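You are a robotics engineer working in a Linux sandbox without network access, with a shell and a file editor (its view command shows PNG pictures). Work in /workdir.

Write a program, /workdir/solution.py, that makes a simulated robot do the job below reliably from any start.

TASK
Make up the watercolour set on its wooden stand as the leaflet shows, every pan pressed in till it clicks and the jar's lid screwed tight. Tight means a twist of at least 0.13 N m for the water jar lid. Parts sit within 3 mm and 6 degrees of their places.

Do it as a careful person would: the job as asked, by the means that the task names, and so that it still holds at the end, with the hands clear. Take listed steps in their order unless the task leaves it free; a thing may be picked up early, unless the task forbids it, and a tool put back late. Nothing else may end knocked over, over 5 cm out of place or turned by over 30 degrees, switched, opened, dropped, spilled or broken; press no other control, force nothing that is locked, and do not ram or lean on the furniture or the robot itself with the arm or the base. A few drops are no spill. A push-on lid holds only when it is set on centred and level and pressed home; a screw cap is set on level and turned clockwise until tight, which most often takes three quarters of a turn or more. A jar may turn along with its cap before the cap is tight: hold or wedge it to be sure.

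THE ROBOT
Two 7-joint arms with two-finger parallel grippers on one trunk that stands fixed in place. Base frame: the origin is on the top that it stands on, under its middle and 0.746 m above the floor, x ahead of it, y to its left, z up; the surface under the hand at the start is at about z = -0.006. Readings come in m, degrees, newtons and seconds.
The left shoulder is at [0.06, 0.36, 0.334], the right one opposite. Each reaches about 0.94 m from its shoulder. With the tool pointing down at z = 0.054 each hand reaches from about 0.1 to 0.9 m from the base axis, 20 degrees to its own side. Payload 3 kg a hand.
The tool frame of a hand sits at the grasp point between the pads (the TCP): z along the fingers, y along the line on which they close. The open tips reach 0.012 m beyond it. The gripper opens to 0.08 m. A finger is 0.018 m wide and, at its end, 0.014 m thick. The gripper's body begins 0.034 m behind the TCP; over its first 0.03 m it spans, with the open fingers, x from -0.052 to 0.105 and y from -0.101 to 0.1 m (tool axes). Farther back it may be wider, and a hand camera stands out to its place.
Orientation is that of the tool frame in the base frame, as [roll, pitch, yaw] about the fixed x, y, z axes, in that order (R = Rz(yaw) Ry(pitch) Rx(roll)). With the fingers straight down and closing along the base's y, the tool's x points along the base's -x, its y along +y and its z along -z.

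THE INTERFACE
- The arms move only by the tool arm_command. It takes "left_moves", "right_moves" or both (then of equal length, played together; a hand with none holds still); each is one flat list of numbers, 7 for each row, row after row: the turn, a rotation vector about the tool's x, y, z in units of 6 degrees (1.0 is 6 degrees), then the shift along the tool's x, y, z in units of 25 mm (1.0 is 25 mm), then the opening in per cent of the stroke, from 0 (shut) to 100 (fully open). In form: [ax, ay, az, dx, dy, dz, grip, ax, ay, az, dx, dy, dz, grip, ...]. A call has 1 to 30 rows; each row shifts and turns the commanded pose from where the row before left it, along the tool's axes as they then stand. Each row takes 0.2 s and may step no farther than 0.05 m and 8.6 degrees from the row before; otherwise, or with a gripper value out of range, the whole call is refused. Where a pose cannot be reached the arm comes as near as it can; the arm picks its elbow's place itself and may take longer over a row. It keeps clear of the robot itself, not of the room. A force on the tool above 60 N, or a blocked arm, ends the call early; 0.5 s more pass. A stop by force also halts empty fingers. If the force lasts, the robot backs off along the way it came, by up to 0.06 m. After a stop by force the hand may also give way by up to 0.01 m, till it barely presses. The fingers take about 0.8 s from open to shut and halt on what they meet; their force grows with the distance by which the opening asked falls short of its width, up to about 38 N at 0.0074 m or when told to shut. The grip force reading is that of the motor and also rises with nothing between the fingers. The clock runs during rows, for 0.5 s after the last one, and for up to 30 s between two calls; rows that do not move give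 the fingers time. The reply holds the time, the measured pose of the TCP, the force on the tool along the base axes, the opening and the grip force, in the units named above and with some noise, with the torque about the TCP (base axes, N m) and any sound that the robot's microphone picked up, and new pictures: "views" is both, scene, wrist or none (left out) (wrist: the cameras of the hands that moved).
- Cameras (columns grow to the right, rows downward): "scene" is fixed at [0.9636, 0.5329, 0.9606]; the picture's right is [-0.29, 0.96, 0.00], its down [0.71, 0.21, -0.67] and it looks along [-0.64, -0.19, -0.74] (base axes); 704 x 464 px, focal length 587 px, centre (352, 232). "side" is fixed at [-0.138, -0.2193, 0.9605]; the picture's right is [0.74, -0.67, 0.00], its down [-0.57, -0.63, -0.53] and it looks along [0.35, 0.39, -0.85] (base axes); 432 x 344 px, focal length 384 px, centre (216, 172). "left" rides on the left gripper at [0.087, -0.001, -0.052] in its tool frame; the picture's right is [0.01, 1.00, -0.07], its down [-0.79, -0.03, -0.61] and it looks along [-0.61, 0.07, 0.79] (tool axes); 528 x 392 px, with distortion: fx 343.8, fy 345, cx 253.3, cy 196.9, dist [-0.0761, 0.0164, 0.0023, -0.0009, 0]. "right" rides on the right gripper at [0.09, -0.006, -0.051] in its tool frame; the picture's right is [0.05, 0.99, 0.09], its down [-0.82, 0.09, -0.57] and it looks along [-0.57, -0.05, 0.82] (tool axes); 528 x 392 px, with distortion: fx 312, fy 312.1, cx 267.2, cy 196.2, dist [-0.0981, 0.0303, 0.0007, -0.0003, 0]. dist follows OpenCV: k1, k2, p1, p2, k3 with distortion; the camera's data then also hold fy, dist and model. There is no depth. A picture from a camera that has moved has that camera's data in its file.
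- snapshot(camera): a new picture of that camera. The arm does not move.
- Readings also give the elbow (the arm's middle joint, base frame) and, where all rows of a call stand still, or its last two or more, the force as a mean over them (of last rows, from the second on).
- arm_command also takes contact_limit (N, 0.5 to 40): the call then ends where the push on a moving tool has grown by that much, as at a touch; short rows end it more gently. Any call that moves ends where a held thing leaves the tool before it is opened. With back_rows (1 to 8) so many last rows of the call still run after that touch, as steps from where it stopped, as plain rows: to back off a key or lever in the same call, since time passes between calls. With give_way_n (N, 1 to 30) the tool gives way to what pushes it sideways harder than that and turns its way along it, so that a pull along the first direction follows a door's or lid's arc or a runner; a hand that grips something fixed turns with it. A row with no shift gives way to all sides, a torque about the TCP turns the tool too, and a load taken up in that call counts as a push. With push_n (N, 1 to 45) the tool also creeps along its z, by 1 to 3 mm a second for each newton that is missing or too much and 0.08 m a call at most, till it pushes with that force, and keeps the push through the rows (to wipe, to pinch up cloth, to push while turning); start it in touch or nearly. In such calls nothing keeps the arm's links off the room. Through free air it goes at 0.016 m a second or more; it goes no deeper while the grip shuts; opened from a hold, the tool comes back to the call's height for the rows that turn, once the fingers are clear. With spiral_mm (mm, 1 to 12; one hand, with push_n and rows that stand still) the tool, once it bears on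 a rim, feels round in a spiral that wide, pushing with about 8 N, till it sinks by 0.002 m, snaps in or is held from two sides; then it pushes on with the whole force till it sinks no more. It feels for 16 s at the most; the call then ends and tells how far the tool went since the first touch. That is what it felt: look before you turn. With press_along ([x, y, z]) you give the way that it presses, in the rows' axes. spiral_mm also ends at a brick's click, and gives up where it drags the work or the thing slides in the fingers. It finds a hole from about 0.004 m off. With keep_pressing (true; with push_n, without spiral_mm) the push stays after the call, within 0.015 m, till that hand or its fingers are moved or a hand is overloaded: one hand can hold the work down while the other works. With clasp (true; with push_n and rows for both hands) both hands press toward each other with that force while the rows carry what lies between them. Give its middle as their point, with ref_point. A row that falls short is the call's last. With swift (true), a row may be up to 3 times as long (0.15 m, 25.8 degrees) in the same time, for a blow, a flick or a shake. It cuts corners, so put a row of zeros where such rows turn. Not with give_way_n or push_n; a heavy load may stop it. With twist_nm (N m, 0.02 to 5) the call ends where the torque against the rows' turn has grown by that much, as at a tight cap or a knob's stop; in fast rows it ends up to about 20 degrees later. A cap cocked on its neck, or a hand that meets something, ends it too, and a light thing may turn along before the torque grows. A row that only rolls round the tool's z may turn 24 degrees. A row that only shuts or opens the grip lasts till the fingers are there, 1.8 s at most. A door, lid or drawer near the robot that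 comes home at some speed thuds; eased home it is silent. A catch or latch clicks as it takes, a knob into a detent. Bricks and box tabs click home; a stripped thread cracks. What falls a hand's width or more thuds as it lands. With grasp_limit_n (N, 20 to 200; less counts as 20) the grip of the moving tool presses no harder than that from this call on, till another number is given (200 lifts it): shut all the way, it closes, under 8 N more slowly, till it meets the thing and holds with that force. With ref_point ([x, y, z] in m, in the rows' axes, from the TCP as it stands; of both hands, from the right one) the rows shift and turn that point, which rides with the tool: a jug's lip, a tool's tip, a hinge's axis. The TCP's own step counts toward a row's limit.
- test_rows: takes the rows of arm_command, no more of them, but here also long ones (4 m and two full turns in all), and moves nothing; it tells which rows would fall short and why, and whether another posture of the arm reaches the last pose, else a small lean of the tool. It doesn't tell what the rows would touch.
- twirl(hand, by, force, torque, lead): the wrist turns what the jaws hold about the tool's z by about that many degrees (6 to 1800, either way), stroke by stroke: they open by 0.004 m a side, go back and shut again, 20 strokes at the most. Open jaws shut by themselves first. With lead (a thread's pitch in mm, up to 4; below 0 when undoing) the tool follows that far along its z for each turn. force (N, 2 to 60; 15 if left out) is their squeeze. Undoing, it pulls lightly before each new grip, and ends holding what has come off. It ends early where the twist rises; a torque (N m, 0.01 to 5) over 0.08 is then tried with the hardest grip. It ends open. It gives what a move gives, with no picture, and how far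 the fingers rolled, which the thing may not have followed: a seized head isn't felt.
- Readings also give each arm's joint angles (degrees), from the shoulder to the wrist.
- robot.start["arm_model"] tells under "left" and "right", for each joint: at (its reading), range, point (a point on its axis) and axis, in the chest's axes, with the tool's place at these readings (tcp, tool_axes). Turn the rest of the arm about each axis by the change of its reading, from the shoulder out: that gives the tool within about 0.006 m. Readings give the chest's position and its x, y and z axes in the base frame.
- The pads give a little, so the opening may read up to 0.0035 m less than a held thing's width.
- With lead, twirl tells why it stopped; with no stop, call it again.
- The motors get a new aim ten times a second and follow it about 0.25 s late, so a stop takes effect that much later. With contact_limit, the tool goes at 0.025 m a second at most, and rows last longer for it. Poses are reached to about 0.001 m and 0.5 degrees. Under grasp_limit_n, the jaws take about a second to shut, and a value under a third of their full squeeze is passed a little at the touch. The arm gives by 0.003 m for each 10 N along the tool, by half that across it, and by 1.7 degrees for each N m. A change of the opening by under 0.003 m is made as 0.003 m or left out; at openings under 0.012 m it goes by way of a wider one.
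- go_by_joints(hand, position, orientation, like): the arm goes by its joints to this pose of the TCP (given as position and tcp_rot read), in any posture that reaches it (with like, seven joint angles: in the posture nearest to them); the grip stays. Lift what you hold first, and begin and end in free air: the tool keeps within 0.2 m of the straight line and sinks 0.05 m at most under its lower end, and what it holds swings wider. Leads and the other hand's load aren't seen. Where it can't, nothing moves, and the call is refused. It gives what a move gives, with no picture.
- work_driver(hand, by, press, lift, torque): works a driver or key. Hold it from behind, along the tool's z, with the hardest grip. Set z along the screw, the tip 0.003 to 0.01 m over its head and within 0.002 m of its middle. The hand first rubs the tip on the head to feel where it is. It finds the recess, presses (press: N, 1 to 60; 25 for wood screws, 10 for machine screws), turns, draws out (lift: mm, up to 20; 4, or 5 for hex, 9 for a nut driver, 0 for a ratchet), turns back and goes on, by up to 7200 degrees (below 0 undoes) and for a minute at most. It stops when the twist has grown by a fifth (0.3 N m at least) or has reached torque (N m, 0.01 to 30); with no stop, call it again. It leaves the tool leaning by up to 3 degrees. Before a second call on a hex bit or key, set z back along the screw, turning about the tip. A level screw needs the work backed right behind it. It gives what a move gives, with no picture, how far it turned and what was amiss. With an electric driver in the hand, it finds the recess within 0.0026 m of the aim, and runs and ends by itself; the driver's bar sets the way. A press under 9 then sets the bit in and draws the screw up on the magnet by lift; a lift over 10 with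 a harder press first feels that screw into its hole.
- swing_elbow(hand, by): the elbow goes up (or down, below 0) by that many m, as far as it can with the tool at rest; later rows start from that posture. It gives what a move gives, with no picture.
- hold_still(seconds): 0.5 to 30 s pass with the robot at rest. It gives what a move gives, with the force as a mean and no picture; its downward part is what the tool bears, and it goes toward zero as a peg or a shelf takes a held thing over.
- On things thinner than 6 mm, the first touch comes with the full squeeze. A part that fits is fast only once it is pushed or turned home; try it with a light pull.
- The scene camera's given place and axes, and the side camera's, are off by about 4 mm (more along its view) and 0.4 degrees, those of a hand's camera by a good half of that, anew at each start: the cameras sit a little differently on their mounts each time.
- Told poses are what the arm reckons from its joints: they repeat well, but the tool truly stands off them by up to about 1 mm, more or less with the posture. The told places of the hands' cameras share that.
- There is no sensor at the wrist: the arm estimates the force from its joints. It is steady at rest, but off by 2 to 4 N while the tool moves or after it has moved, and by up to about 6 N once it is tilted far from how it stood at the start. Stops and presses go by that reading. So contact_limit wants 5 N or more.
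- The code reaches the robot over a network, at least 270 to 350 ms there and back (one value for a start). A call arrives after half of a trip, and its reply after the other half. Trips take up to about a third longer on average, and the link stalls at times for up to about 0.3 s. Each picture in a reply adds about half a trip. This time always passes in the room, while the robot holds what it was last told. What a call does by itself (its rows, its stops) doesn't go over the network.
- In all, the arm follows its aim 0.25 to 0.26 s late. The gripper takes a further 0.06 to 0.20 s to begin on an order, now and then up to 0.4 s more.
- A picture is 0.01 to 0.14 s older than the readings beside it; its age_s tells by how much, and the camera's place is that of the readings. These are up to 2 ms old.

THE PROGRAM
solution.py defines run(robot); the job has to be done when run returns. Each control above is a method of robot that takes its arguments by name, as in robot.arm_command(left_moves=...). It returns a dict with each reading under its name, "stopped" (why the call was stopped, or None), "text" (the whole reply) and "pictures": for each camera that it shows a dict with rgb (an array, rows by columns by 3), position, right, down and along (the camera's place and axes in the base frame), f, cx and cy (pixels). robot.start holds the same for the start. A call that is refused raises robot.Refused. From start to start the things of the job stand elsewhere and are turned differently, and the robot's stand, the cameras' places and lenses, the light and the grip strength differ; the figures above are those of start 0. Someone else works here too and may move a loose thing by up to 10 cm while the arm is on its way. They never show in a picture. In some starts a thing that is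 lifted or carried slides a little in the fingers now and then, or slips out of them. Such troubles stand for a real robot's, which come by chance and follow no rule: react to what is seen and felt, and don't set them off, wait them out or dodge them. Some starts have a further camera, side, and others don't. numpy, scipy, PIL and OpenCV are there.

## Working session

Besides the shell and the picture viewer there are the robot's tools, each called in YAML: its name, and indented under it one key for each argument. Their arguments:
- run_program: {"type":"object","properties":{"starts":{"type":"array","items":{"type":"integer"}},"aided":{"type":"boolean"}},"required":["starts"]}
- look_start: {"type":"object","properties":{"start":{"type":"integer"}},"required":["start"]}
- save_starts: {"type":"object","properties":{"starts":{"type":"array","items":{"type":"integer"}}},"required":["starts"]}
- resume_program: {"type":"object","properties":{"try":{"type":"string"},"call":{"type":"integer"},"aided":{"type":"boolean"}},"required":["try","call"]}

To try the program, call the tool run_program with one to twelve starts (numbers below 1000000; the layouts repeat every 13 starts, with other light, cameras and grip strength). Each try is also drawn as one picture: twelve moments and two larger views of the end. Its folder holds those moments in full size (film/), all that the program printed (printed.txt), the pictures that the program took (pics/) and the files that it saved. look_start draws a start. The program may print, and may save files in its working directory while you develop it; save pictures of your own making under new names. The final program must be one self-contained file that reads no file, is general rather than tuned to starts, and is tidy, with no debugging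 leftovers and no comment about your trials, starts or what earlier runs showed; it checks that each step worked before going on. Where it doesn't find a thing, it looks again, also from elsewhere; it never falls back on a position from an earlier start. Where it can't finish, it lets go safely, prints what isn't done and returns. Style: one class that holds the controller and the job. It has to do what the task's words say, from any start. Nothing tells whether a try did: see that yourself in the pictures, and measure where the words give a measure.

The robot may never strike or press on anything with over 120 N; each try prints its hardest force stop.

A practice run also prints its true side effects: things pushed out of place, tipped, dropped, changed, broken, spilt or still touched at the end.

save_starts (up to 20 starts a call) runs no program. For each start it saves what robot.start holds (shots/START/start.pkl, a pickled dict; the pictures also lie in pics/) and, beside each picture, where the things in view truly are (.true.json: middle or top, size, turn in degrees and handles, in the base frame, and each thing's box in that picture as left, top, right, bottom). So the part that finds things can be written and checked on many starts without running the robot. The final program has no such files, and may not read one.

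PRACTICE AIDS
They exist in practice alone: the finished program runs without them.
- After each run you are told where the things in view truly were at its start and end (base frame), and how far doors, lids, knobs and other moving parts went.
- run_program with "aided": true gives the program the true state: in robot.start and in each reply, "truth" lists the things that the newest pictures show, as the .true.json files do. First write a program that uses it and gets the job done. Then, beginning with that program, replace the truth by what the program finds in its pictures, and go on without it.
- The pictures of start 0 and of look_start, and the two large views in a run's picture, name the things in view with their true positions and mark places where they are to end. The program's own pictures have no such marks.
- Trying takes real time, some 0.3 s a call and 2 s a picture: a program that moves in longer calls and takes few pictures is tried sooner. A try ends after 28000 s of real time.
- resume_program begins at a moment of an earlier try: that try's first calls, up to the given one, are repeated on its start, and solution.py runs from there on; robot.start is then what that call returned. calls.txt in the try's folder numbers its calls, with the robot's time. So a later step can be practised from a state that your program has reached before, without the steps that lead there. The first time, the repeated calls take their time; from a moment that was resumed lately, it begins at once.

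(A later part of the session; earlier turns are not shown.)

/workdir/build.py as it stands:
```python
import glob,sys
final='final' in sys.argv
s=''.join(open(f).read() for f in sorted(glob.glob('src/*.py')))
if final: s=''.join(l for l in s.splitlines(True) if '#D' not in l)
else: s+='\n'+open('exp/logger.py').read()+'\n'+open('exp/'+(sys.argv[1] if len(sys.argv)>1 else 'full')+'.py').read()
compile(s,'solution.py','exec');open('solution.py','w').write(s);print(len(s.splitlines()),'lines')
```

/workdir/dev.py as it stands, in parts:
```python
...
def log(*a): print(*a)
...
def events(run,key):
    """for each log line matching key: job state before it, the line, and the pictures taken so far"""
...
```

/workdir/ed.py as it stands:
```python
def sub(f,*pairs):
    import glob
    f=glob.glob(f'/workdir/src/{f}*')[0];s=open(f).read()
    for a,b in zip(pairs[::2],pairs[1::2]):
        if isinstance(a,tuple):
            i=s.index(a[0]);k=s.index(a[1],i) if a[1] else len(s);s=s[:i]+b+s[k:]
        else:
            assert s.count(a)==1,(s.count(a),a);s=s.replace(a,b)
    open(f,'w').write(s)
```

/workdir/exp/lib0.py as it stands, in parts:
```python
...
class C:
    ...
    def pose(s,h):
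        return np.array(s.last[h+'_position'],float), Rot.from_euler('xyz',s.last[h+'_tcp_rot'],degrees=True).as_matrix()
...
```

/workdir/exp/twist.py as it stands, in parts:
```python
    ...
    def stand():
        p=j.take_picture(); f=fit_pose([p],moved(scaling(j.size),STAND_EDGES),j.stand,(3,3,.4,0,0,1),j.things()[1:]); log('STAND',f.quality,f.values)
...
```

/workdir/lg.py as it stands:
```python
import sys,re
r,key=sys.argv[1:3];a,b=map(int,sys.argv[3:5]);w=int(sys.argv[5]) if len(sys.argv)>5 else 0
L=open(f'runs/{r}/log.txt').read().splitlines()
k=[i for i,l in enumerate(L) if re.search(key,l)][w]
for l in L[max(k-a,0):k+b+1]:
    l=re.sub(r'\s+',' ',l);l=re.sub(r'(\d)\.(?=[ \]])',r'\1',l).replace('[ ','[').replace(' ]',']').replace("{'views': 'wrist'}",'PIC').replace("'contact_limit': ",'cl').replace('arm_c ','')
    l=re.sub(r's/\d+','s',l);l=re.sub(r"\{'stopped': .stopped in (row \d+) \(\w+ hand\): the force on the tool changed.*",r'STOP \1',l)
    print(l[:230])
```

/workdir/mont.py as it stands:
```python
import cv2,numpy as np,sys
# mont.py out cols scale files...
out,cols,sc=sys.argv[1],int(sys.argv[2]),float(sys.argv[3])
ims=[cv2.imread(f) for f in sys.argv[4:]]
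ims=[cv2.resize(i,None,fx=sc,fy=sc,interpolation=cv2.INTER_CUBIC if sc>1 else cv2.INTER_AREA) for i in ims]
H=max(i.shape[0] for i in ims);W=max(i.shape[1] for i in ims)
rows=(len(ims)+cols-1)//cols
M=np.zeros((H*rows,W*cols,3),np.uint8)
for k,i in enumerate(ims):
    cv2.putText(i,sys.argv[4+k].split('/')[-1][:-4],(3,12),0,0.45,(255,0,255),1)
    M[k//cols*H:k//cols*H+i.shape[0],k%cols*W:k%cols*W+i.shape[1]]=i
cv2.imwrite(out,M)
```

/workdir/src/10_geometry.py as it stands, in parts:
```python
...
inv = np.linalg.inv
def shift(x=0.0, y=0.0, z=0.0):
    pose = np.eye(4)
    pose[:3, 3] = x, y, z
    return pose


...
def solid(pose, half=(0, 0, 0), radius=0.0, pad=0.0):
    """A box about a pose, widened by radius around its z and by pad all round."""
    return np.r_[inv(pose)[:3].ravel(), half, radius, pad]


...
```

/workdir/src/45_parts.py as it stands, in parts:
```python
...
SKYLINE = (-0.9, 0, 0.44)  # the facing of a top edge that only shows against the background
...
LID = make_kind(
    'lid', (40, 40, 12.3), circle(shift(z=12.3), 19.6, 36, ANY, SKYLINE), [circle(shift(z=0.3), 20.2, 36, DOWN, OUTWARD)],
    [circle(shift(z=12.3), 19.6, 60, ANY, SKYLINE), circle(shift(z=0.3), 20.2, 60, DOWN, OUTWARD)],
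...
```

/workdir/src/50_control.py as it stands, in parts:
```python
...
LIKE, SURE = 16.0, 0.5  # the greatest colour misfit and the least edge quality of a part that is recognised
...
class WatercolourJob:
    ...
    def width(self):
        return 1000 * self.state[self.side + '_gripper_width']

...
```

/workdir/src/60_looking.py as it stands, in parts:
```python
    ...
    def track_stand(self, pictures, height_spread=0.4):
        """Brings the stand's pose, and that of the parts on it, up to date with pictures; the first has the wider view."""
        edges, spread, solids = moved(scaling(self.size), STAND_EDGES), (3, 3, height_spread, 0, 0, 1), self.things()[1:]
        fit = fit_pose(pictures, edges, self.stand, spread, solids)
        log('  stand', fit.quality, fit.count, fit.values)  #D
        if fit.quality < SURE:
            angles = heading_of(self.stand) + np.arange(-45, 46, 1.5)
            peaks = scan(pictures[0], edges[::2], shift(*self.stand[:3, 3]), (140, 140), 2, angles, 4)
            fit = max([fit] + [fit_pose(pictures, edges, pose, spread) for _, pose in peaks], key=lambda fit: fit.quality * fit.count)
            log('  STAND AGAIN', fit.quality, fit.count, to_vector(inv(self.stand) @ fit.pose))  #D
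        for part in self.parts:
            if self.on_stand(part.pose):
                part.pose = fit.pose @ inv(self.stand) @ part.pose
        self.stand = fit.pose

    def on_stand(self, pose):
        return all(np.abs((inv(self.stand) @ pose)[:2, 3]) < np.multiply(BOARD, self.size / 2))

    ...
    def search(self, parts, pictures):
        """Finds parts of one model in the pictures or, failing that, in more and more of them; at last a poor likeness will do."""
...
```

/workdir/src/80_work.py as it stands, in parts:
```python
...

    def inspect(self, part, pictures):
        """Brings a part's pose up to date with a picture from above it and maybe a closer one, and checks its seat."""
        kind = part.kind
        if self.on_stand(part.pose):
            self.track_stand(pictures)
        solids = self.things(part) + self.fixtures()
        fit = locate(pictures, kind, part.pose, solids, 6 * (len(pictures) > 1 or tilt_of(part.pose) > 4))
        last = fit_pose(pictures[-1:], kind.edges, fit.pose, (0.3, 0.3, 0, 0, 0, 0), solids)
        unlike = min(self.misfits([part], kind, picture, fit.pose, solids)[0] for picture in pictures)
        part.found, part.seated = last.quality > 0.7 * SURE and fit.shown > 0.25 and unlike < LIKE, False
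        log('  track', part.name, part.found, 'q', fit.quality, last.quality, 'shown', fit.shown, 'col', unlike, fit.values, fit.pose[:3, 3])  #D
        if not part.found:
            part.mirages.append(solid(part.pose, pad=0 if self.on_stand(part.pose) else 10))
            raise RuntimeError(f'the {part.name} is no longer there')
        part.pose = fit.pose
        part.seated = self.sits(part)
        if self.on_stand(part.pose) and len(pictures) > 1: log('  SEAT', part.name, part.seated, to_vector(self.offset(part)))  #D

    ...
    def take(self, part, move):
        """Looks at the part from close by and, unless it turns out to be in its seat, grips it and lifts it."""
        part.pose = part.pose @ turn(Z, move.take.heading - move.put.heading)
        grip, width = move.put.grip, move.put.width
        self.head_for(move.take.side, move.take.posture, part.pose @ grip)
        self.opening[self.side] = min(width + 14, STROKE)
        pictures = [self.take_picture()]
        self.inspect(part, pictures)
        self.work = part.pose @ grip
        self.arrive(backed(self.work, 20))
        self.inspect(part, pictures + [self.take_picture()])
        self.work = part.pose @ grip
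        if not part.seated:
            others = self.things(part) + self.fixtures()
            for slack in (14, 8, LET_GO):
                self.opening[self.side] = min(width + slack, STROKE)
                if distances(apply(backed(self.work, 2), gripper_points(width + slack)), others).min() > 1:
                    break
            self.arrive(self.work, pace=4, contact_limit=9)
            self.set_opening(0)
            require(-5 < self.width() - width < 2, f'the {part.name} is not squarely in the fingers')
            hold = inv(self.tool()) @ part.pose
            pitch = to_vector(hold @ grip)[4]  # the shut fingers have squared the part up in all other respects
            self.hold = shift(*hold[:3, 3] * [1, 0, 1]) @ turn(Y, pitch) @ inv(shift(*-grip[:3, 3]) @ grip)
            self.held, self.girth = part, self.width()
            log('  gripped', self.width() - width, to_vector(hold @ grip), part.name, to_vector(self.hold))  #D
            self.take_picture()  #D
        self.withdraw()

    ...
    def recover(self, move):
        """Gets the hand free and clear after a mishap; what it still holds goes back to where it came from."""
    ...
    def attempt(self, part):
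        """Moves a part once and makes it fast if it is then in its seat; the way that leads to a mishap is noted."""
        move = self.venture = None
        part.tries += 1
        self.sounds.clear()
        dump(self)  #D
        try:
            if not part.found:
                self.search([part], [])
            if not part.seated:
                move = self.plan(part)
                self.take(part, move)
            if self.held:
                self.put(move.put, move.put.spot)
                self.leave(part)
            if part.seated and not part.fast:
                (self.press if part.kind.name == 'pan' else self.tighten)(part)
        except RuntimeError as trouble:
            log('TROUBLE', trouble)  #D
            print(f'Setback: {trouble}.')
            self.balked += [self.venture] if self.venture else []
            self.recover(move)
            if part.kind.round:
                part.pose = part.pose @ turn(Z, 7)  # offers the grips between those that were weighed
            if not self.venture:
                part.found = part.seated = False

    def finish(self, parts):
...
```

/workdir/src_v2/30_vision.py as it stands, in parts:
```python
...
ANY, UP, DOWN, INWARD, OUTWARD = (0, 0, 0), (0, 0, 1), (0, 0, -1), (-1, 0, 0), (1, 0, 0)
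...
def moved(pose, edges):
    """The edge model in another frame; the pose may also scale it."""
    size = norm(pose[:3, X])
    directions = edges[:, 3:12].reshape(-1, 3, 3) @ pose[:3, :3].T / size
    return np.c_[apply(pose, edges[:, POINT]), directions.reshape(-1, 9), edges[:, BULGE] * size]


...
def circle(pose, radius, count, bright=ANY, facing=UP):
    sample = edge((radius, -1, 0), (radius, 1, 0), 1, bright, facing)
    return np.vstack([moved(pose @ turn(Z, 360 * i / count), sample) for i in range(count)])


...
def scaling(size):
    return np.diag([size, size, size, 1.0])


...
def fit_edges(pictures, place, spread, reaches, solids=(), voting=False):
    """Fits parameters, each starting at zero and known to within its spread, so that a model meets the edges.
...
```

```bash
cd /workdir && python - <<'EOF'
from ed import sub
sub('80',"""    def inspect(self, part, pictures):""","""    def lose(self, part):
        \"\"\"Has the part looked for anew; a place off the stand that misleads again is passed over from then on.\"\"\"
        part.found = part.seated = False
        part.mirages.append(solid(part.pose, pad=0 if self.on_stand(part.pose) else 10))

    def inspect(self, part, pictures):""",
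("        part.found, part.seated = last.quality","        part.pose = fit.pose\n"),
"""        log('  track', part.name, 'q', fit.quality, last.quality, 'shown', fit.shown, 'col', unlike, fit.values, fit.pose[:3, 3])  #D
        if not (last.quality > 0.7 * SURE and fit.shown > 0.25 and unlike < LIKE):
            self.lose(part)
            raise RuntimeError(f'the {part.name} is no longer there')
""",
"self.held, self.girth = part, self.width()","self.held, self.girth, part.cocked = part, self.width(), False",
'''"""Moves a part once and makes it fast if it is then in its seat; the way that leads to a mishap is noted."""
        move = self.venture = None
        part.tries += 1
''','''"""Finds a lost part, or else moves it once and makes it fast if it is then in its seat."""
        move = self.venture = None
''',
"""                self.search([part], [])
""","""                self.search([part], [])
                return
            part.tries += 1
""",
"""            self.balked += [self.venture] if self.venture else []
            self.recover(move)
""","""            if self.venture:
                self.balked.append(self.venture)
            else:
                self.lose(part)
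            self.recover(move)
""",
"""            if not self.venture:
                part.found = part.seated = False
""","")
EOF
cat > t19.py <<'EOF'
from dev import *
import dev; dev.log=lambda *a:0
for r in ['014_start12','014_start9','014_start4']:
    k=0
    for j,l,pics in events(r,'track black lid'):
        k+=1
        if k%2 or k>8: continue
        xyz=np.array([float(x) for x in re.findall(r'\[(.*?)\]',l)[-1].split()]);s=j.size
        P=pics[-2:]
        def place(v,p):
            e=np.vstack([circle(shift(z=6.15+v[5]),19.6+v[3],60,ANY,SKYLINE),circle(shift(z=-5.85),20.2+v[4],60,DOWN,OUTWARD)])
            return moved(inv(p.eye)@shift(*xyz+v[:3])@scaling(s),e)
        f=fit_edges(P,place,[2,2,2,1,1,1],(4,3,2,2))
        print(r,round(s,3),f.quality.round(2),f.values,'base over table',(xyz[2]+f.values[2]-6.15*s-j.table).round(1),'over stand',((xyz[2]+f.values[2]-j.stand[2,3])/s-6.15).round(1), 'top',((xyz[2]+f.values[2]-j.stand[2,3])/s+6.15+f.values[5]).round(1))
EOF
OMP_NUM_THREADS=1 python t19.py
```

```text
014_start12 1.014 0.89 [ 0.   -0.12 -0.35  0.18 -0.03 -0.12] base over table -0.2 over stand -17.4 top -5.2
014_start12 1.014 0.91 [ 0.05 -0.04 -0.3  -0.04 -0.62  0.29] base over table 48.7 over stand 30.9 top 43.5
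014_start12 1.014 0.97 [-0.22 -0.02  0.29  0.13 -0.65 -0.26] base over table 49.5 over stand 31.3 top 43.3
014_start12 1.014 0.88 [ 1.05 -0.05 -1.46  0.28 -0.57 -0.47] base over table 53.6 over stand 35.5 top 47.3
014_start9 1.053 1.0 [ 0.03 -0.03 -0.45  0.3  -0.37 -0.22] base over table 0.7 over stand -16.5 top -4.4
014_start9 1.053 1.0 [ 0.37 -0.08 -2.07  0.27  0.   -0.55] base over table 54.9 over stand 35.1 top 46.9
014_start9 1.053 0.97 [ 0.11  0.03 -0.14  0.12 -0.67 -0.2 ] base over table 60.9 over stand 40.9 top 53.0
014_start9 1.053 0.95 [-1.54 -2.18 -2.48  0.19 -0.28 -0.43] base over table 50.0 over stand 30.1 top 42.0
014_start4 1.068 0.87 [ 0.03  0.06 -0.27  0.05 -0.03  0.17] base over table -0.0 over stand -16.6 top -4.1
014_start4 1.068 0.82 [ 0.22  0.11 -0.24  0.01 -0.2  -0.15] base over table 12.7 over stand -4.7 top 7.4
014_start4 1.068 0.11 [-0.73 -0.88  0.55 -0.19  0.    0.15] base over table 65.6 over stand 44.8 top 57.2
014_start4 1.068 0.9 [ 0.1   0.11 -0.26 -0.16 -0.25  0.31] base over table 12.6 over stand -4.8 top 7.8
```

```bash
cd /workdir && sed -i 's/circle(shift(z=0.3), 20.2,/circle(shift(z=0.3), 19.9,/' src/45_parts.py && grep -n "19.9" src/45_parts.py && python build.py full && cat > names.py <<'EOF'
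"""undefined-name and unknown-attribute check of solution.py"""
import ast,builtins,symtable,re
s=open('solution.py').read();t=symtable.symtable(s,'s','exec');G={x.get_name() for x in t.get_symbols() if x.is_assigned() or x.is_imported() or x.is_namespace()}
def walk(t):
    for x in t.get_symbols():
        if x.is_global() and x.is_referenced() and x.get_name() not in G and not hasattr(builtins,x.get_name()): print('undefined',t.get_name(),x.get_name())
    for c in t.get_children(): walk(c)
walk(t)
T=ast.parse(s);D={n.name for n in ast.walk(T) if isinstance(n,ast.FunctionDef)}|{n.attr for n in ast.walk(T) if isinstance(n,ast.Attribute) and isinstance(n.ctx,ast.Store)}
print('unknown attrs',set(re.findall(r'self\.(\w+)',s))-D)
print('unused',[n for n in G|D if len(re.findall(r'\b'+n+r'\b',s))<2])
EOF
python names.py
```

```text
78:    'lid', (40, 40, 12.3), circle(shift(z=12.3), 19.6, 36, ANY, SKYLINE), [circle(shift(z=0.3), 19.9, 36, DOWN, OUTWARD)],
79:    [circle(shift(z=12.3), 19.6, 60, ANY, SKYLINE), circle(shift(z=0.3), 19.9, 60, DOWN, OUTWARD)],
1672 lines
unknown attrs set()
unused ['resumed', '__getattr__', '_SHOTS']
```

run_program:
  starts: [130,134,138,142]
  aided: true

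```text
start 130: the program ran to its end; ended at 4456 s after 1539 calls; force stops 0; side effects: none; picture: runs/018_start130/film.png
truly, at the start (base frame, m): wooden paint stand middle [0.308, 0.179, 0.01], turned -92.0 degrees; mixing dish middle [0.15, 0.067, 0.003], turned 21.0 degrees; mixing dish middle [0.197, -0.031, 0.003], turned 23.0 degrees; square water jar middle [0.113, -0.09, 0.017], turned -96.0 degrees; block eraser middle [0.318, -0.064, 0.002], turned 20.0 degrees; red round brush middle [0.486, -0.137, 0.014], turned -83.0 degrees; blue wash brush middle [0.405, -0.146, 0.014], turned -83.0 degrees; yellow sketching pencil middle [0.445, -0.139, 0.014], turned -83.0 degrees; white paint pan middle [0.276, 0.436, 0.009], turned -110.0 degrees; yellow paint pan middle [0.23, 0.513, 0.009], turned -110.0 degrees; grey paint pan middle [0.295, 0.489, 0.009], turned -110.0 degrees; red paint pan middle [0.314, 0.543, 0.009], turned -110.0 degrees; pink paint pan middle [0.268, 0.619, 0.009], turned -110.0 degrees; green paint pan middle [0.333, 0.596, 0.009], turned -110.0 degrees; blue paint pan middle [0.211, 0.459, 0.009], turned -110.0 degrees; teal paint pan middle [0.341, 0.413, 0.009], turned -110.0 degrees
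truly, at the end (base frame, m): wooden paint stand middle [0.311, 0.18, 0.01], turned -92.0 degrees; mixing dish middle [0.301, 0.062, 0.015], turned 102.0 degrees; mixing dish middle [0.238, 0.065, 0.015], turned 28.0 degrees; square water jar middle [0.37, 0.06, 0.029], turned -92.0 degrees; block eraser middle [0.268, 0.132, 0.014], turned 88.0 degrees; red round brush middle [0.344, 0.236, 0.024], turned -93.0 degrees; blue wash brush middle [0.371, 0.235, 0.024], turned -92.0 degrees; yellow sketching pencil middle [0.397, 0.235, 0.024], turned -92.0 degrees; white paint pan middle [0.304, 0.315, 0.014], turned 88.0 degrees; yellow paint pan middle [0.303, 0.288, 0.014], turned -92.0 degrees; grey paint pan middle [0.302, 0.261, 0.014], turned 88.0 degrees; red paint pan middle [0.301, 0.234, 0.014], turned 88.0 degrees; pink paint pan middle [0.299, 0.207, 0.014], turned 88.0 degrees; green paint pan middle [0.298, 0.18, 0.014], turned -93.0 degrees; blue paint pan middle [0.247, 0.317, 0.014], turned -92.0 degrees; teal paint pan middle [0.246, 0.29, 0.014], turned -92.0 degrees
Setback: the white dish slipped out of the grip.
Setback: the light blue jar is no longer there.
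Setback: the light blue jar is not squarely in the fingers.
Setback: the light blue jar is no longer there.
Setback: the light blue jar is no longer there.
Setback: the light blue jar is no longer there.
Setback: the light blue jar is no longer there.
Setback: the light blue jar is no longer there.
Setback: no hand gets at the light blue jar.
Setback: the light blue jar is no longer there.
Setback: no hand gets at the light blue jar.
Stopped, because the light blue jar cannot be fitted. Not done: light blue jar.

start 134: the program ran to its end; ended at 1296 s after 616 calls; force stops 0; side effects: none; picture: runs/018_start134/film.png
truly, at the start (base frame, m): wooden paint stand middle [0.319, 0.111, 0.017], turned -89.0 degrees; mixing dish middle [0.111, -0.084, 0.01], turned -12.0 degrees; mixing dish middle [0.184, -0.178, 0.01], turned -31.0 degrees; square water jar middle [0.101, -0.161, 0.024], turned -84.0 degrees; block eraser middle [0.291, -0.146, 0.009], turned -32.0 degrees; red round brush middle [0.514, -0.224, 0.021], turned -118.0 degrees; blue wash brush middle [0.439, -0.183, 0.021], turned -118.0 degrees; yellow sketching pencil middle [0.477, -0.202, 0.021], turned -118.0 degrees; white paint pan middle [0.329, 0.349, 0.015], turned -85.0 degrees; yellow paint pan middle [0.255, 0.399, 0.015], turned -85.0 degrees; grey paint pan middle [0.324, 0.405, 0.015], turned -85.0 degrees; red paint pan middle [0.319, 0.461, 0.015], turned -85.0 degrees; pink paint pan middle [0.245, 0.511, 0.015], turned -85.0 degrees; orange paint pan middle [0.393, 0.411, 0.015], turned -85.0 degrees; blue paint pan middle [0.261, 0.342, 0.015], turned -85.0 degrees; green paint pan middle [0.314, 0.518, 0.015], turned -85.0 degrees
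truly, at the end (base frame, m): wooden paint stand middle [0.319, 0.111, 0.017], turned -89.0 degrees; mixing dish middle [0.25, -0.015, 0.022], turned 174.0 degrees; mixing dish middle [0.317, -0.013, 0.022], turned -56.0 degrees; square water jar middle [0.389, -0.012, 0.037], turned 1.0 degrees; block eraser middle [0.277, 0.057, 0.021], turned -89.0 degrees; red round brush middle [0.351, 0.174, 0.032], turned -89.0 degrees; blue wash brush middle [0.379, 0.173, 0.032], turned -89.0 degrees; yellow sketching pencil middle [0.407, 0.173, 0.032], turned -89.0 degrees; white paint pan middle [0.304, 0.252, 0.021], turned -89.0 degrees; yellow paint pan middle [0.304, 0.223, 0.021], turned -89.0 degrees; grey paint pan middle [0.305, 0.195, 0.021], turned -89.0 degrees; red paint pan middle [0.305, 0.167, 0.021], turned 91.0 degrees; pink paint pan middle [0.306, 0.138, 0.021], turned 91.0 degrees; orange paint pan middle [0.306, 0.11, 0.021], turned -89.0 degrees; blue paint pan middle [0.244, 0.251, 0.021], turned -89.0 degrees; green paint pan middle [0.244, 0.222, 0.021], turned 91.0 degrees
Setback: the pale pink eraser slipped out of the grip.
The watercolour set is made up.

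start 138: the program ran to its end; ended at 3383 s after 1351 calls; force stops 3, the hardest at 473 N; side effects: wj type leaflet was pushed out of place; picture: runs/018_start138/film.png
truly, at the start (base frame, m): wooden paint stand middle [0.253, 0.217, 0.006], turned -135.0 degrees; mixing dish middle [0.016, 0.137, 0.0], turned -16.0 degrees; mixing dish middle [0.075, 0.065, 0.0], turned -68.0 degrees; square water jar middle [-0.089, 0.03, 0.013], turned -162.0 degrees; block eraser middle [0.145, -0.003, -0.001], turned -53.0 degrees; red round brush middle [0.188, -0.195, 0.01], turned -167.0 degrees; blue wash brush middle [0.17, -0.119, 0.01], turned -167.0 degrees; yellow sketching pencil middle [0.181, -0.157, 0.01], turned -167.0 degrees; white paint pan middle [0.359, 0.45, 0.005], turned -147.0 degrees; yellow paint pan middle [0.367, 0.528, 0.005], turned -147.0 degrees; teal paint pan middle [0.393, 0.399, 0.005], turned -147.0 degrees; red paint pan middle [0.442, 0.505, 0.005], turned -147.0 degrees; pink paint pan middle [0.45, 0.583, 0.005], turned -147.0 degrees; purple paint pan middle [0.518, 0.481, 0.005], turned -147.0 degrees; blue paint pan middle [0.325, 0.501, 0.005], turned -147.0 degrees; green paint pan middle [0.484, 0.532, 0.005], turned -147.0 degrees
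truly, at the end (base frame, m): wooden paint stand middle [0.325, 0.179, 0.006], turned -137.0 degrees; mixing dish middle [0.198, 0.15, 0.011], turned -58.0 degrees; mixing dish middle [0.239, 0.105, 0.011], turned -129.0 degrees; square water jar middle [0.284, 0.057, 0.025], turned -137.0 degrees; block eraser middle [0.263, 0.175, 0.01], turned -137.0 degrees; red round brush middle [0.386, 0.194, 0.02], turned -137.0 degrees; blue wash brush middle [0.404, 0.176, 0.02], turned -137.0 degrees; yellow sketching pencil middle [0.181, -0.158, 0.01], turned -167.0 degrees; white paint pan middle [0.411, 0.275, 0.01], turned -137.0 degrees; yellow paint pan middle [0.393, 0.257, 0.01], turned 43.0 degrees; teal paint pan middle [0.374, 0.24, 0.01], turned -137.0 degrees; red paint pan middle [0.355, 0.222, 0.01], turned -137.0 degrees; pink paint pan middle [0.336, 0.205, 0.01], turned -137.0 degrees; purple paint pan middle [0.317, 0.187, 0.01], turned -137.0 degrees; blue paint pan middle [0.374, 0.315, 0.01], turned -137.0 degrees; green paint pan middle [0.356, 0.297, 0.01], turned -137.0 degrees
Setback: no hand gets at the yellow pencil.
Setback: no hand gets at the yellow pencil.
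Setback: no hand gets at the yellow pencil.
Setback: no hand gets at the yellow pencil.
Setback: no hand gets at the yellow pencil.
Setback: no hand gets at the yellow pencil.
Setback: no hand gets at the yellow pencil.
Setback: no hand gets at the yellow pencil.
Setback: no hand gets at the yellow pencil.
Setback: no hand gets at the yellow pencil.
Setback: no hand gets at the yellow pencil.
Setback: no hand gets at the yellow pencil.
Stopped, because the yellow pencil cannot be fitted. Not done: yellow pencil.

start 142: the program ran to its end; ended at 2775 s after 1058 calls; force stops 1, the hardest at 60 N; side effects: none; picture: runs/018_start142/film.png
truly, at the start (base frame, m): wooden paint stand middle [0.352, -0.086, 0.011], turned -91.0 degrees; mixing dish middle [0.166, -0.287, 0.005], turned -21.0 degrees; mixing dish middle [0.179, -0.379, 0.005], turned 3.0 degrees; square water jar middle [0.214, -0.496, 0.018], turned -62.0 degrees; block eraser middle [0.259, -0.333, 0.004], turned -29.0 degrees; red round brush middle [0.439, -0.395, 0.015], turned -91.0 degrees; blue wash brush middle [0.358, -0.394, 0.015], turned -91.0 degrees; yellow sketching pencil middle [0.398, -0.393, 0.015], turned -91.0 degrees; white paint pan middle [0.321, 0.187, 0.01], turned -74.0 degrees; yellow paint pan middle [0.248, 0.218, 0.01], turned -74.0 degrees; orange paint pan middle [0.366, 0.252, 0.01], turned -74.0 degrees; red paint pan middle [0.293, 0.283, 0.01], turned -74.0 degrees; pink paint pan middle [0.221, 0.314, 0.01], turned -74.0 degrees; purple paint pan middle [0.338, 0.348, 0.01], turned -74.0 degrees; blue paint pan middle [0.262, 0.17, 0.01], turned -74.0 degrees; grey paint pan middle [0.307, 0.235, 0.01], turned -74.0 degrees
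truly, at the end (base frame, m): wooden paint stand middle [0.352, -0.086, 0.011], turned -91.0 degrees; mixing dish middle [0.282, -0.203, 0.017], turned -38.0 degrees; mixing dish middle [0.344, -0.204, 0.017], turned -61.0 degrees; square water jar middle [0.413, -0.205, 0.03], turned 0.0 degrees; block eraser middle [0.311, -0.135, 0.016], turned 89.0 degrees; red round brush middle [0.385, -0.03, 0.025], turned -92.0 degrees; blue wash brush middle [0.412, -0.029, 0.025], turned -91.0 degrees; yellow sketching pencil middle [0.438, -0.029, 0.025], turned -91.0 degrees; white paint pan middle [0.343, 0.048, 0.015], turned -91.0 degrees; yellow paint pan middle [0.342, 0.021, 0.015], turned -91.0 degrees; orange paint pan middle [0.342, -0.005, 0.015], turned -91.0 degrees; red paint pan middle [0.341, -0.032, 0.015], turned -91.0 degrees; pink paint pan middle [0.341, -0.059, 0.015], turned 89.0 degrees; purple paint pan middle [0.34, -0.086, 0.015], turned -91.0 degrees; blue paint pan middle [0.286, 0.05, 0.015], turned -91.0 degrees; grey paint pan middle [0.286, 0.023, 0.015], turned -91.0 degrees
Setback: the hand does not get there.
Setback: no hand gets at the light blue jar.
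Setback: the light blue jar is not to be seen.
Setback: no hand gets at the light blue jar.
Setback: the light blue jar is not to be seen.
Stopped, because the light blue jar cannot be fitted. Not done: light blue jar.
```

```bash
cd /workdir && python ev.py runs/018_start138 runs/018_start134 | cut -c1-420
```

```text
== runs/018_start138
 <STAND AGAIN 0.99 300 [-22.05 78.48 1.81 0. 0. -2.61]>
#78 219s yellow pan l0 g-0.92 i2.62 ok(0.2,-0.5,2.3) click22
#104 265s purple pan l12 g-1.12 i1.61 ok(0.0,0.0,1.9) click23
#130 310s white pan l12 g-1.11 i2.47 ok(-0.1,-0.1,1.7) click6.
#155 352s teal pan l12 g-1.11 i1.86 ok(0.6,0.3,2.1) click23
#181 394s red pan l12 g-1.11 i2.4 ok(0.4,-0.1,2.6) click19
#207 439s pink pan l12 g-1.11 i2.09 ok(0.3,0.1,2.7) click24
#233 485s blue pan l12 g-1.11 i2.28 ok(0.5,0.2,1.8) click8.
#258 527s green pan l12 g-1.11 i1.66 ok(0.4,-0.1,2.4) click23
#284 572s grey pan l24 g-1.11 i2.38 ok(0.4,-0.1,2.8) click25
#310 616s brown pan l24 g-1.11 i2.27 ok(0.1,0.1,2.6) click26
#336 662s orange pan l24 g-1.11 i2.04 ok(0.2,0.4,2.7) click23
#362 706s black pan l36 g-1.11 i2.12 ok(-0.3,0.5,2.9) click6.
#387 750s ink eraser r-12 g-2.09 i0.15 ok(-0.2,0.4,0.2)
#408 789s white dish r-12 g-1.46 i0.19 ok(0.3,-0.0,-0.5)
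#429 826s white dish r-24 g-2.66 i0.3 ok(0.7,-0.2,-0.8)
#448 859s t blue jar r53 t36.5 g-2.31 i4.47 i5.17 i4.97 i4.87 i3.97 i4.77 i4.97 i3.97 ok(0.3,0.1,-0.2) <no hand gets at yellow pencil> found[184, -157, 10] c3 <no hand gets at yellow pencil> <NO VIEW [500. 90. 0.] 300 0> found[731, -633, -4] c17 <no hand gets at yellow pencil> <NO VIEW [500. 90. 0.] 300 0> found[516, 534, 2] c18
#694 1532s wash brush l0 g-1.65 i-0.2 ok(1.6,1.0,0.0)
#715 1570s ound brush l12 g-1.65 i-0.4 ok(-0.5,-0.3,0.0)
#736 1606s black lid l36 g-1.89 i-1.8 ok(0.2,-0.4,-0.9) <TWIRL 2 6.88 5.35> ok(0.2,-0.0,-5.8) <no hand gets at yellow pencil> found[515, 537, 2] c16 <no hand gets at yellow pencil> <NO VIEW [500. 90. 0.] 300 0> found[184, -157, 10] c5 <no hand gets at yellow pencil> <NO VIEW [500. 90. 0.] 300 0> found[454, 396, 2] c17 <no hand gets at yellow pencil> <NO VIEW [500. 90. 0.] 300 0> found[188, -156, 10] c12 <no hand gets
== runs/018_start134

#65 179s yellow pan l36 g-0.85 i1.32 ok(0.0,0.2,1.6) click52
#93 228s orange pan l12 g-0.85 i1.37 ok(0.2,-0.2,1.4) click36
#120 274s white pan r-12 g-1.02 i0.23 OFF(-4.0,0.2,0.5,0,6,1)
#142 316s white pan r0 ok(-1.8,0.8,-1.8) click41
#156 342s grey pan r-24 g-1.02 i2.12 ok(0.1,0.3,1.4) click45
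#184 391s red pan l24 g-1.02 i1.5 ok(-0.1,-0.5,1.4) click38
#213 445s pink pan l36 g-1.02 i0.86 ok(0.0,0.0,1.0) click39
#240 497s blue pan l36 g-0.85 i1.35 ok(-0.3,-0.1,1.4) click30
#266 540s green pan l36 g-1.02 i1.51 ok(-0.0,0.3,1.1) click38
#293 590s teal pan r-12 g-1.02 i3.04 ok(0.4,-0.1,1.3) click43
#323 648s brown pan l24 g-1.02 i0.7 ok(-0.1,0.1,1.5) click36
#352 705s purple pan l24 g-1.02 i1.48 ok(0.5,0.0,1.2) click38
#379 756s black pan l36 g-1.02 i0.33 ok(-0.1,-0.2,0.7) click37
#406 806s ink eraser l0 g-2.2 DROP <pale pink eraser slipped out of grip> found[277, 57, 22] c4
#426 842s ink eraser l0 ok(0.2,-1.0,0.7)
#431 853s white dish l-12 g-1.74 i0.02 ok(0.6,-0.3,-0.1)
#450 894s white dish l0 g-1.74 i-0.7 ok(0.1,0.3,0.0)
#469 929s t blue jar l0 g-0.32 i0.15 ok(-0.6,0.4,0.3) <OVER pale pink eraser False [0.43 -1.43 3.76 0. 0. -0.09]>
#490 970s ink eraser l0 ok(0.1,-0.9,0.7)
#495 979s low pencil l12 g-1.62 i-1.3 ok(-0.5,0.4,-0.0)
#515 1014s wash brush l12 g-1.42 i-0.8 ok(-1.5,0.8,0.0)
#535 1051s ound brush l0 g-1.42 i-0.1 ok(-1.6,0.7,0.0)
#556 1090s black lid l0 g-1.97 i-1.2 ok(-0.3,0.1,-0.8) <TWIRL 2 6.05 5.88> ok(0.1,0.3,-5.8) END 1296
```

```bash
cd /workdir && grep -n "stopped'" runs/018_start138/log.txt | grep -v "force on the tool changed" | cut -c1-420 | head; python lg.py 018_start138 "STAND AGAIN" 48 3 | cut -c1-200
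```

```text
830:  #597 1237s/1014 go_by r [ 564.5 -188.5  238.2] [176.  15. -70.] F [-0.  2. -3.] w 79.9 q [  12.    7.    3.  124.   17.   56. -107.] dq 12  {'stopped': 'stopped (right hand): the force on the tool passed its limit at 103 N (the readings are from after the stop); the commanded pose is now the measured one', 'stopped (right hand)': 'the force on the tool passed its limit at 103 N (the readings are from after the 
831:  #598 1238s/1015 go_by r [ 574.8 -181.8  233.9] [178.  15. -62.] F [-1.  2. -2.] w 79.9 q [  12.    9.    4.  122.   17.   56. -113.] dq 27  {'stopped': 'stopped (right hand): the force on the tool passed its limit at 60 N (the readings are from after the stop); the commanded pose is now the measured one', 'stopped (right hand)': 'the force on the tool passed its limit at 60 N (the readings are from after the st
1061:  #796 1823s/1611 twirl l [285.5  57.5  53.4] [180.   0. 143.] F [ 2. -0. -2.] w 57.7 {'by': 25, 'force': 20, 'torque': 0.2, 'lead': 3.0} {'stopped': 'the twist at the wrist rose to the torque asked for', 'fingers rolled': 10.0, 'strokes': 2}
1063:  #798 1839s/1628 twirl l [286.1  57.9  53.8] [-180.    0.  149.] F [ 1. -0. -1.] w 58.2 {'by': 25, 'force': 20, 'torque': 0.2, 'lead': 3.0} {'stopped': 'the twist at the wrist rose to the torque asked for', 'fingers rolled': 8.0, 'strokes': 2}
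1435:  #1151 2805s/2451 go_by r [ 561.  -186.2  244. ] [175.  15. -71.] F [ 0.  0. -2.] w 79.9 q [  13.    6.    2.  124.   17.   57. -105.] dq 14  {'stopped': 'stopped (right hand): the force on the tool passed its limit at 473 N (the readings are from after the stop); the commanded pose is now the measured one', 'stopped (right hand)': 'the force on the tool passed its limit at 473 N (the readings are from after th
 #1 2s l [351.1 524.3 400] [-180 0 -180] F [1 -1 -1] w 79.9 
 #2 3s r [475.7 91.4 400.7] [-180 0 180] F [1 0 -2] w 79.9 
 #3 6s go_by r [449.6 -410.8 532.8] [-179 -0 172] F [-1 1 -3] w 79.9 q [-6 -28 -1 117 -1 91 1] dq 0 
 #4 10s go_by r [231.1 -656.4 509.2] [-180 -0 165] F [-1 0 -1] w 79.9 q [-57 -38 -2 128 -1 90 -44] dq 3 
 #5 11s go_by l [281.9 429.8 374.8] [-180 -25 -180] F [2 0 -1] w 79.9 q [-16 -43 3 148 -4 99 -14] dq 0 
 #6 12s l [282 429.9 374.8] [-180 -25 -180] F [2 0 -1] w 79.9 PIC 
 #7 15s go_by l [249.6 199.7 400.5] [180 -5 -180] F [2 1 -1] w 79.9 q [36 -56 1 153 4 87 36] dq 1 
 #8 16s l [249.8 199.9 400.3] [180 -5 -180] F [1 1 -1] w 79.9 PIC 
 #9 18s go_by l [205.5 90.1 380.8] [180 -20 140] F [1 -0 -2] w 79.9 q [54 -32 3 140 7 91 15] dq 2 
 #10 19s l [205.6 90.3 380.8] [180 -20 140] F [1 -1 -2] w 79.9 PIC 
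 #11 23s go_by l [231.2 656.7 509.3] [-180 -0 -165] F [1 0 -1] w 79.9 q [-57 -38 -2 128 -1 90 -44] dq 3 
 #12 25s go_by r [282 -429.6 375.7] [-180 -25 -180] F [1 -0 -2] w 79.9 q [-16 -43 3 148 -4 99 -14] dq 0 
 #13 26s r [282.1 -430 375.8] [180 -25 -180] F [1 -0 -2] w 79.9 PIC 
 #14 29s go_by r [249 -199.7 400.8] [180 -5 180] F [2 1 -2] w 79.9 q [36 -56 1 153 4 87 36] dq 1 
 #15 30s r [249.2 -200.1 400.6] [180 -5 180] F [2 1 -1] w 79.9 PIC 
 #16 32s go_by r [205 -90 381.4] [-180 -20 -140] F [1 -1 -2] w 79.9 q [54 -33 3 141 7 91 15] dq 2 
 #17 33s r [205.3 -90.6 381.2] [180 -20 -140] F [1 -0 -2] w 79.9 PIC 
calib 1 [252.89 215.53 9.99] -134.87 0.9723 0.25 [0.23 3.16 -0.82 -0.18 0.01 0.17] [0.18 2.44 0.77 -0.09 0.34 -0.19] [0.94 1.05 1.01] [1.01 1.02 0.96]
easel [-123 196.7 -17.23] -1.52 1.06
 #18 44s go_by r [262.1 50.3 414.9] [-176 -26 -132] F [-1 -2 -2] w 79.9 q [26 -1 36 105 3 103 13] dq 4 
 #19 47s go_by r [269.9 277.4 175.5] [-180 -35 -129] F [0 -1 0] w 79.9 q [61 63 18 43 -3 109 22] dq 0 
 #20 48s r [270.2 277.4 175.8] [-180 -35 -129] F [-0 -1 -0] w 79.9 PIC 
 stand 1 400 [-0.89 -1.3 -0.43 0 0 0.02]
 #21 51s go_by r [367.7 261.4 169] [180 -0 -48] F [-1 1 -1] w 79.9 q [50 37 16 92 -12 54 -61] dq 3 
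 #22 53s go_by r [277.8 261.6 118.2] [180 0 -49] F [-2 0 0] w 79.9 q [47 38 27 101 -23 46 -47] dq 0 
 #23 54s r [277.6 261.5 118.8] [180 0 -49] F [-1 0 -0] w 79.9 PIC 
 stand 1 344 [2.38 1.8 -0.2 0 0 0.03]
 #24 56s go_by r [232.5 136.4 159.4] [175 -4 -117] F [-1 1 -2] w 79.9 q [66 13 3 129 7 42 1] dq 0 
 #25 59s go_by r [211 194.4 118.4] [180 -12 171] F [0 1 -1] w 79.9 q [72 24 1 120 18 39 67] dq 1 
 #26 60s r [210.7 194.4 118.7] [180 -12 171] F [0 2 -1] w 79.9 PIC 
 stand 1 355 [-2.69 -1.78 -0.04 0 0 0.06]
calib 1 [253.1 215.86 7.06] -134.6 0.9728 0.36 [0.23 3.16 -0.82 -0.18 0.01 0.17] [-1.27 1.77 2.94 -0.1 0.33 -0.4] [0.94 1.05 1.01] [1.02 1.03 0.96]
 #27 62s go_by r [239.1 166.2 119.5] [180 0 -164] F [-2 0 -2] w 79.9 q [78 20 -7 126 4 33 52] dq 2 
 #28 64s r [239.4 166.5 27.1] [-180 -0 -164] F [-2 1 -2] w 0 
 #29 68s r [239.6 167.2 19.7] [-180 -0 -164] F [-1 1 -0] w 0 {cl6} STOP row 12
felt 7.68 7.06
 #30 70s r [238.5 165.2 117.7] [180 0 -165] F [-1 0 -1] w 0 
calib 1 [253.22 215.89 7.67] -134.55 0.9728 0.44 [0.23 3.16 -0.82 -0.18 0.01 0.17] [-1.38 1.98 2.38 -0.1 0.35 -0.44] [0.94 1.05 1.01] [1.02 1.03 0.96]
 #31 74s go_by r [554.8 -305.6 561] [178 -0 -180] F [-1 2 -1] w 0 q [-3 -9 8 95 3 94 4] dq 0 
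 #32 76s go_by r [231 -656.7 509.5] [180 0 165] F [0 -1 -2] w 0 q [-57 -38 -2 128 -1 90 -44] dq 3 
 #33 80s go_by l [257.1 217.7 180.4] [180 -25 143] F [1 -0 -0] w 79.9 q [31 -24 5 166 2 63 -2] dq 1 
 #34 81s l [257.3 217.8 180.7] [180 -25 143] F [1 -0 0] w 79.9 PIC 
 stand 0.04 384 [-0.24 -1.26 0.97 0 0 -0.28]
 STAND AGAIN 0.99 300 [-22.05 78.48 1.81 0 0 -2.61]
 #35 83s go_by l [355 233.1 118.7] [180 -12 -156] F [1 -1 -1] w 79.9 q [20 -7 1 164 16 33 31] dq 3 
 #36 84s l [354.7 233 118.8] [180 -12 -157] F [1 -1 -1] w 79.9 PIC 
 stand 0.94 296 [-2.06 0 -0.08 0 0 0.05]
```

View /workdir/runs/018_start138/film.png

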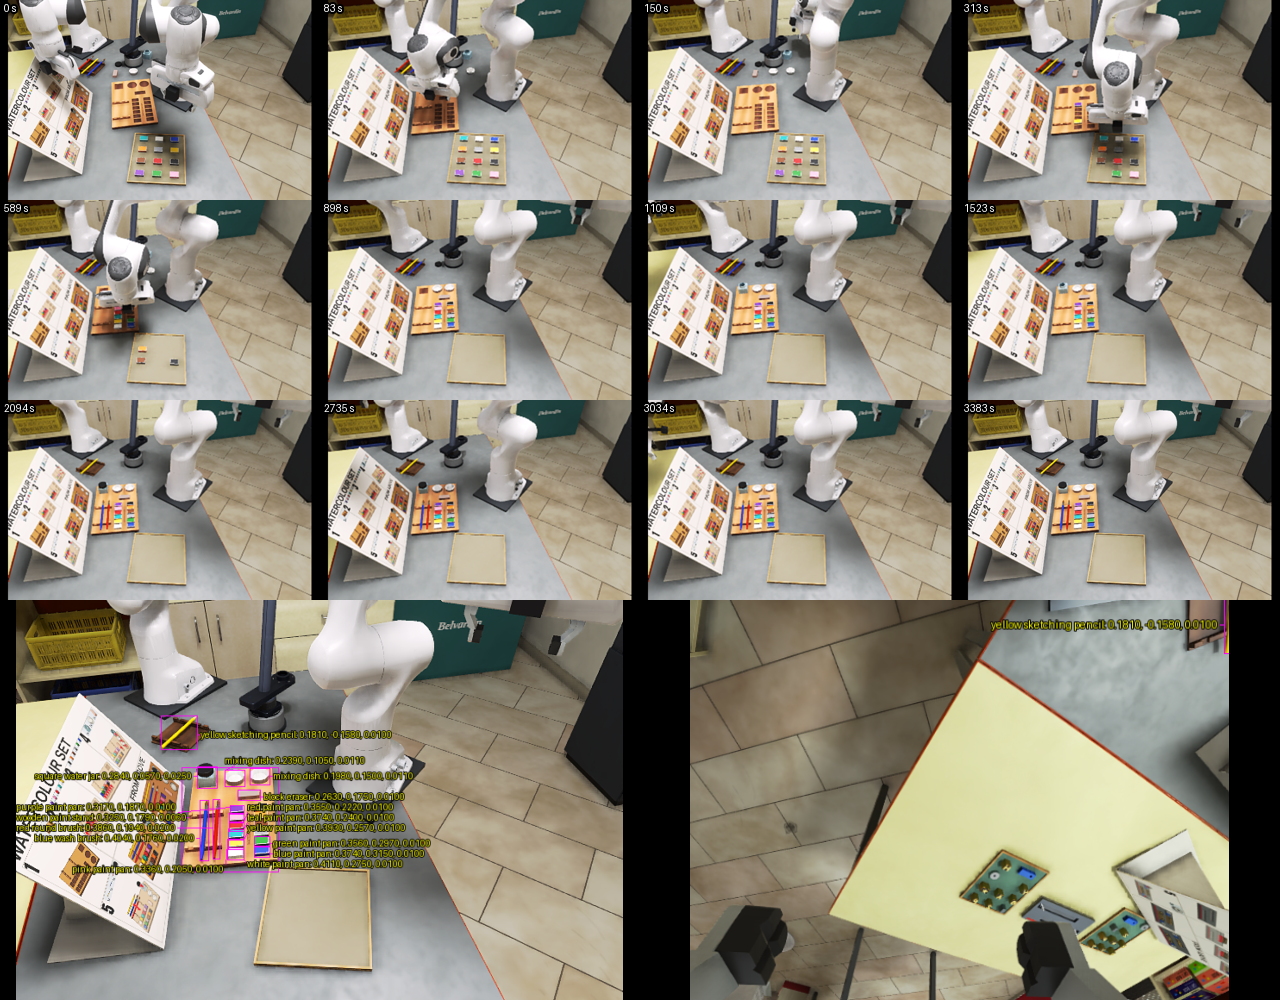

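```bash
cd /workdir && ls shots/8/pics shots/21/pics && python mont.py v/a.png 4 0.56 $(for i in 0 1 2 3 4 5 6 7 8 9 10 11 12 21 34 47; do ls shots/$i/pics/*scene.png; done) && python ev.py runs/018_start130 runs/018_start142 | cut -c1-520
```

```text
shots/21/pics:
000_left.json
000_left.png
000_left.true.json
000_right.json
000_right.png
000_right.true.json
000_scene.json
000_scene.png
000_scene.true.json
000_side.json
000_side.png
000_side.true.json

shots/8/pics:
000_left.json
000_left.png
000_left.true.json
000_right.json
000_right.png
000_right.true.json
000_scene.json
000_scene.png
000_scene.true.json
000_side.json
000_side.png
000_side.true.json
== runs/018_start130

#61 174s yellow pan l36 g-0.87 i1.12 ok(-0.3,0.3,1.5) click25
#87 223s green pan l12 g-0.87 i1.61 ok(-0.4,0.0,1.4) click37
#114 274s white pan l36 g-1.06 i1.78 ok(0.1,0.3,0.9) click36
#141 328s grey pan l36 g-1.06 i2.05 ok(0.3,0.3,1.8) click36
#168 379s red pan l24 g-1.06 i2.3 ok(-0.1,0.5,2.3) click38
#195 431s pink pan l24 g-1.06 i1.72 OFF(-0.5,0.6,3.1,0,0,0)
#214 468s pink pan r0 ok(0.8,0.3,2.7) click31
#229 501s blue pan l36 g-0.87 i1.24 ok(-0.3,-0.1,1.0) click28
#257 553s teal pan r36 g-1.06 i1.45 ok(-0.2,-0.1,1.2) click42
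#287 614s orange pan r36 g-1.06 i1.53 ok(-0.3,-0.1,1.9) click17
#313 664s brown pan l36 g-1.06 i1.45 ok(0.0,0.4,1.7) click27
#341 719s purple pan l36 g-1.06 i2.03 ok(-0.3,0.2,1.6) click24
#369 774s black pan l24 g-1.06 i1.92 ok(0.0,0.5,2.4) click24
#395 824s ink eraser l12 g-1.88 i3. i6.5 i3.3 i3.5 i3.2 i7.8 i8.3 i3.3 ok(-1.0,-0.2,0.7)
#428 882s white dish l12 g-1.24 i-0.4 ok(-0.1,0.9,-0.5)
#447 918s white dish l12 g-2.34 DROP <white dish slipped out of grip> found[153, 70, 3] c2
#461 943s white dish l12 g-2.04 i-0.1 ok(0.3,0.7,-0.2)
#480 979s t blue jar l12 g-0.64 i0.55 ok(-0.3,0.9,0.3) <OVER light blue jar False [0.14 2.39 -1.57 0. 0. 0.7]>
#501 1022s t blue jar l0 ok(-0.1,1.2,0.2)
#506 1036s low pencil l0 g-1.66 i0.77 ok(-0.8,0.9,-0.0)
#526 1073s wash brush l12 g-1.46 i-0.4 ok(-0.0,0.1,-0.0)
#546 1110s ound brush r0 g-1.16 i-0.0 ok(-0.2,-0.2,0.0)
#567 1151s black lid l0 g-1.7 i3.27 i-0.4 ok(-0.6,0.3,0.5) <TWIRL 2 6.8 5.6> ok(0.4,-0.5,-4.8) <OVER light blue jar False [-2.06 1.49 -1.44 0. 0. 0.14]>
#642 1422s t blue jar l0 <light blue jar is no longer there> found[73, -494, 16] c28
#754 1787s t blue jar r53 VIA <light blue jar is not squarely in fingers>
#762 1809s t blue jar r53 VIA <light blue jar is no longer there> found[-69, -164, 16] c27
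#871 2178s t blue jar r24 VIA <light blue jar is no longer there> found[-190, 317, 16] c24
#989 2568s t blue jar l-32 VIA <light blue jar is no longer there> found[-162, 189, 16] c30
#1107 2978s t blue jar l-24 VIA <light blue jar is no longer there> found[367, 55, 33] c19
#1216 3354s t blue jar r-12 VIA <light blue jar is no longer there> found[131, -438, 16] c18 <no hand gets at light blue jar> found[-220, 632, 16] c28
#1436 4115s t blue jar l47 VIA <light blue jar is no longer there> found[54, 283, 16] c25 <no hand gets at light blue jar> <Traceback (most recent call last):> <raise RuntimeError(trouble)> <RuntimeError: light blue jar cannot be fitted> END 4456
== runs/018_start142

#65 185s yellow pan r0 g-1.1 i2. ok(0.3,-0.9,2.2) click46
#93 234s purple pan r12 g-1.1 i1.36 ok(-0.2,-0.0,1.9) click48
#121 286s white pan r0 g-0.95 i1.48 ok(-0.9,0.8,-0.7) click31
#148 334s orange pan r0 g-0.95 i0.82 ok(1.0,0.3,2.4) click34
#175 382s red pan r-12 g-1.15 i1.19 ok(0.7,0.3,1.9) click46
#203 432s pink pan r36 g-1.15 i1.57 ok(-0.4,0.1,1.1) click36
#231 484s blue pan r0 g-0.95 i0.33 ok(0.2,0.1,1.1) click33
#258 530s grey pan r0 g-0.95 i3.27 i1.47 ok(0.0,-0.1,1.6) click44
#288 584s green pan r-24 g-1.15 i1.52 ok(1.6,-0.2,1.1) click47
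#316 634s brown pan r-12 g-1.15 i1.39 ok(0.1,-0.3,1.5) click46
#344 685s teal pan r0 g-0.95 i4.39 i5.19 i1.59 ok(0.8,0.1,1.9) click11
#373 737s black pan r12 g-1.15 i2.88 ok(0.1,0.1,1.4) click1.
#399 788s ink eraser r36 g-3.23 i-0.0 ok(-0.6,0.6,-0.1)
#418 823s white dish l-24 <hand does not get there>
#426 843s white dish r47 g-1.68 i-0.0 ok(1.2,0.5,-0.8)
#447 883s white dish r53 g-1.68 i-0.2 ok(0.7,-0.4,-0.7)
#466 920s t blue jar r36 VIA g-0.3 i0.24 OFF(-51.4,-38.2,5.7,0,0,-0)
#483 955s t blue jar r0 OFF(-51.1,-38.1,5.3,0,0,90) g-0.9 i0.19 ok(0.2,0.2,-0.2)
#504 996s low pencil l-12 g-1.83 i0.38 ok(-0.8,1.1,0.0)
#525 1037s wash brush l-12 g-1.73 i-0.3 ok(-0.7,0.6,-0.0)
#544 1071s ound brush r0 g-1.73 i-0.7 ok(-0.2,-0.0,-0.0)
#566 1112s black lid r24 g-1.57 i-1.0 ok(0.0,-0.9,0.5) <TWIRL 2 5.52 5.58> ok(0.0,-0.1,-5.8) <OVER light blue jar False [-0.01 0.58 -0.96 0. 0. 0.04]> found[119, -434, 17] c19 <no hand gets at light blue jar> <light blue jar is not to be seen> found[56, -283, 17] c22 <no hand gets at light blue jar> <light blue jar is not to be seen> <Traceback (most recent call last):> <raise RuntimeError(trouble)> <RuntimeError: light blue jar cannot be fitted> END 2775
```

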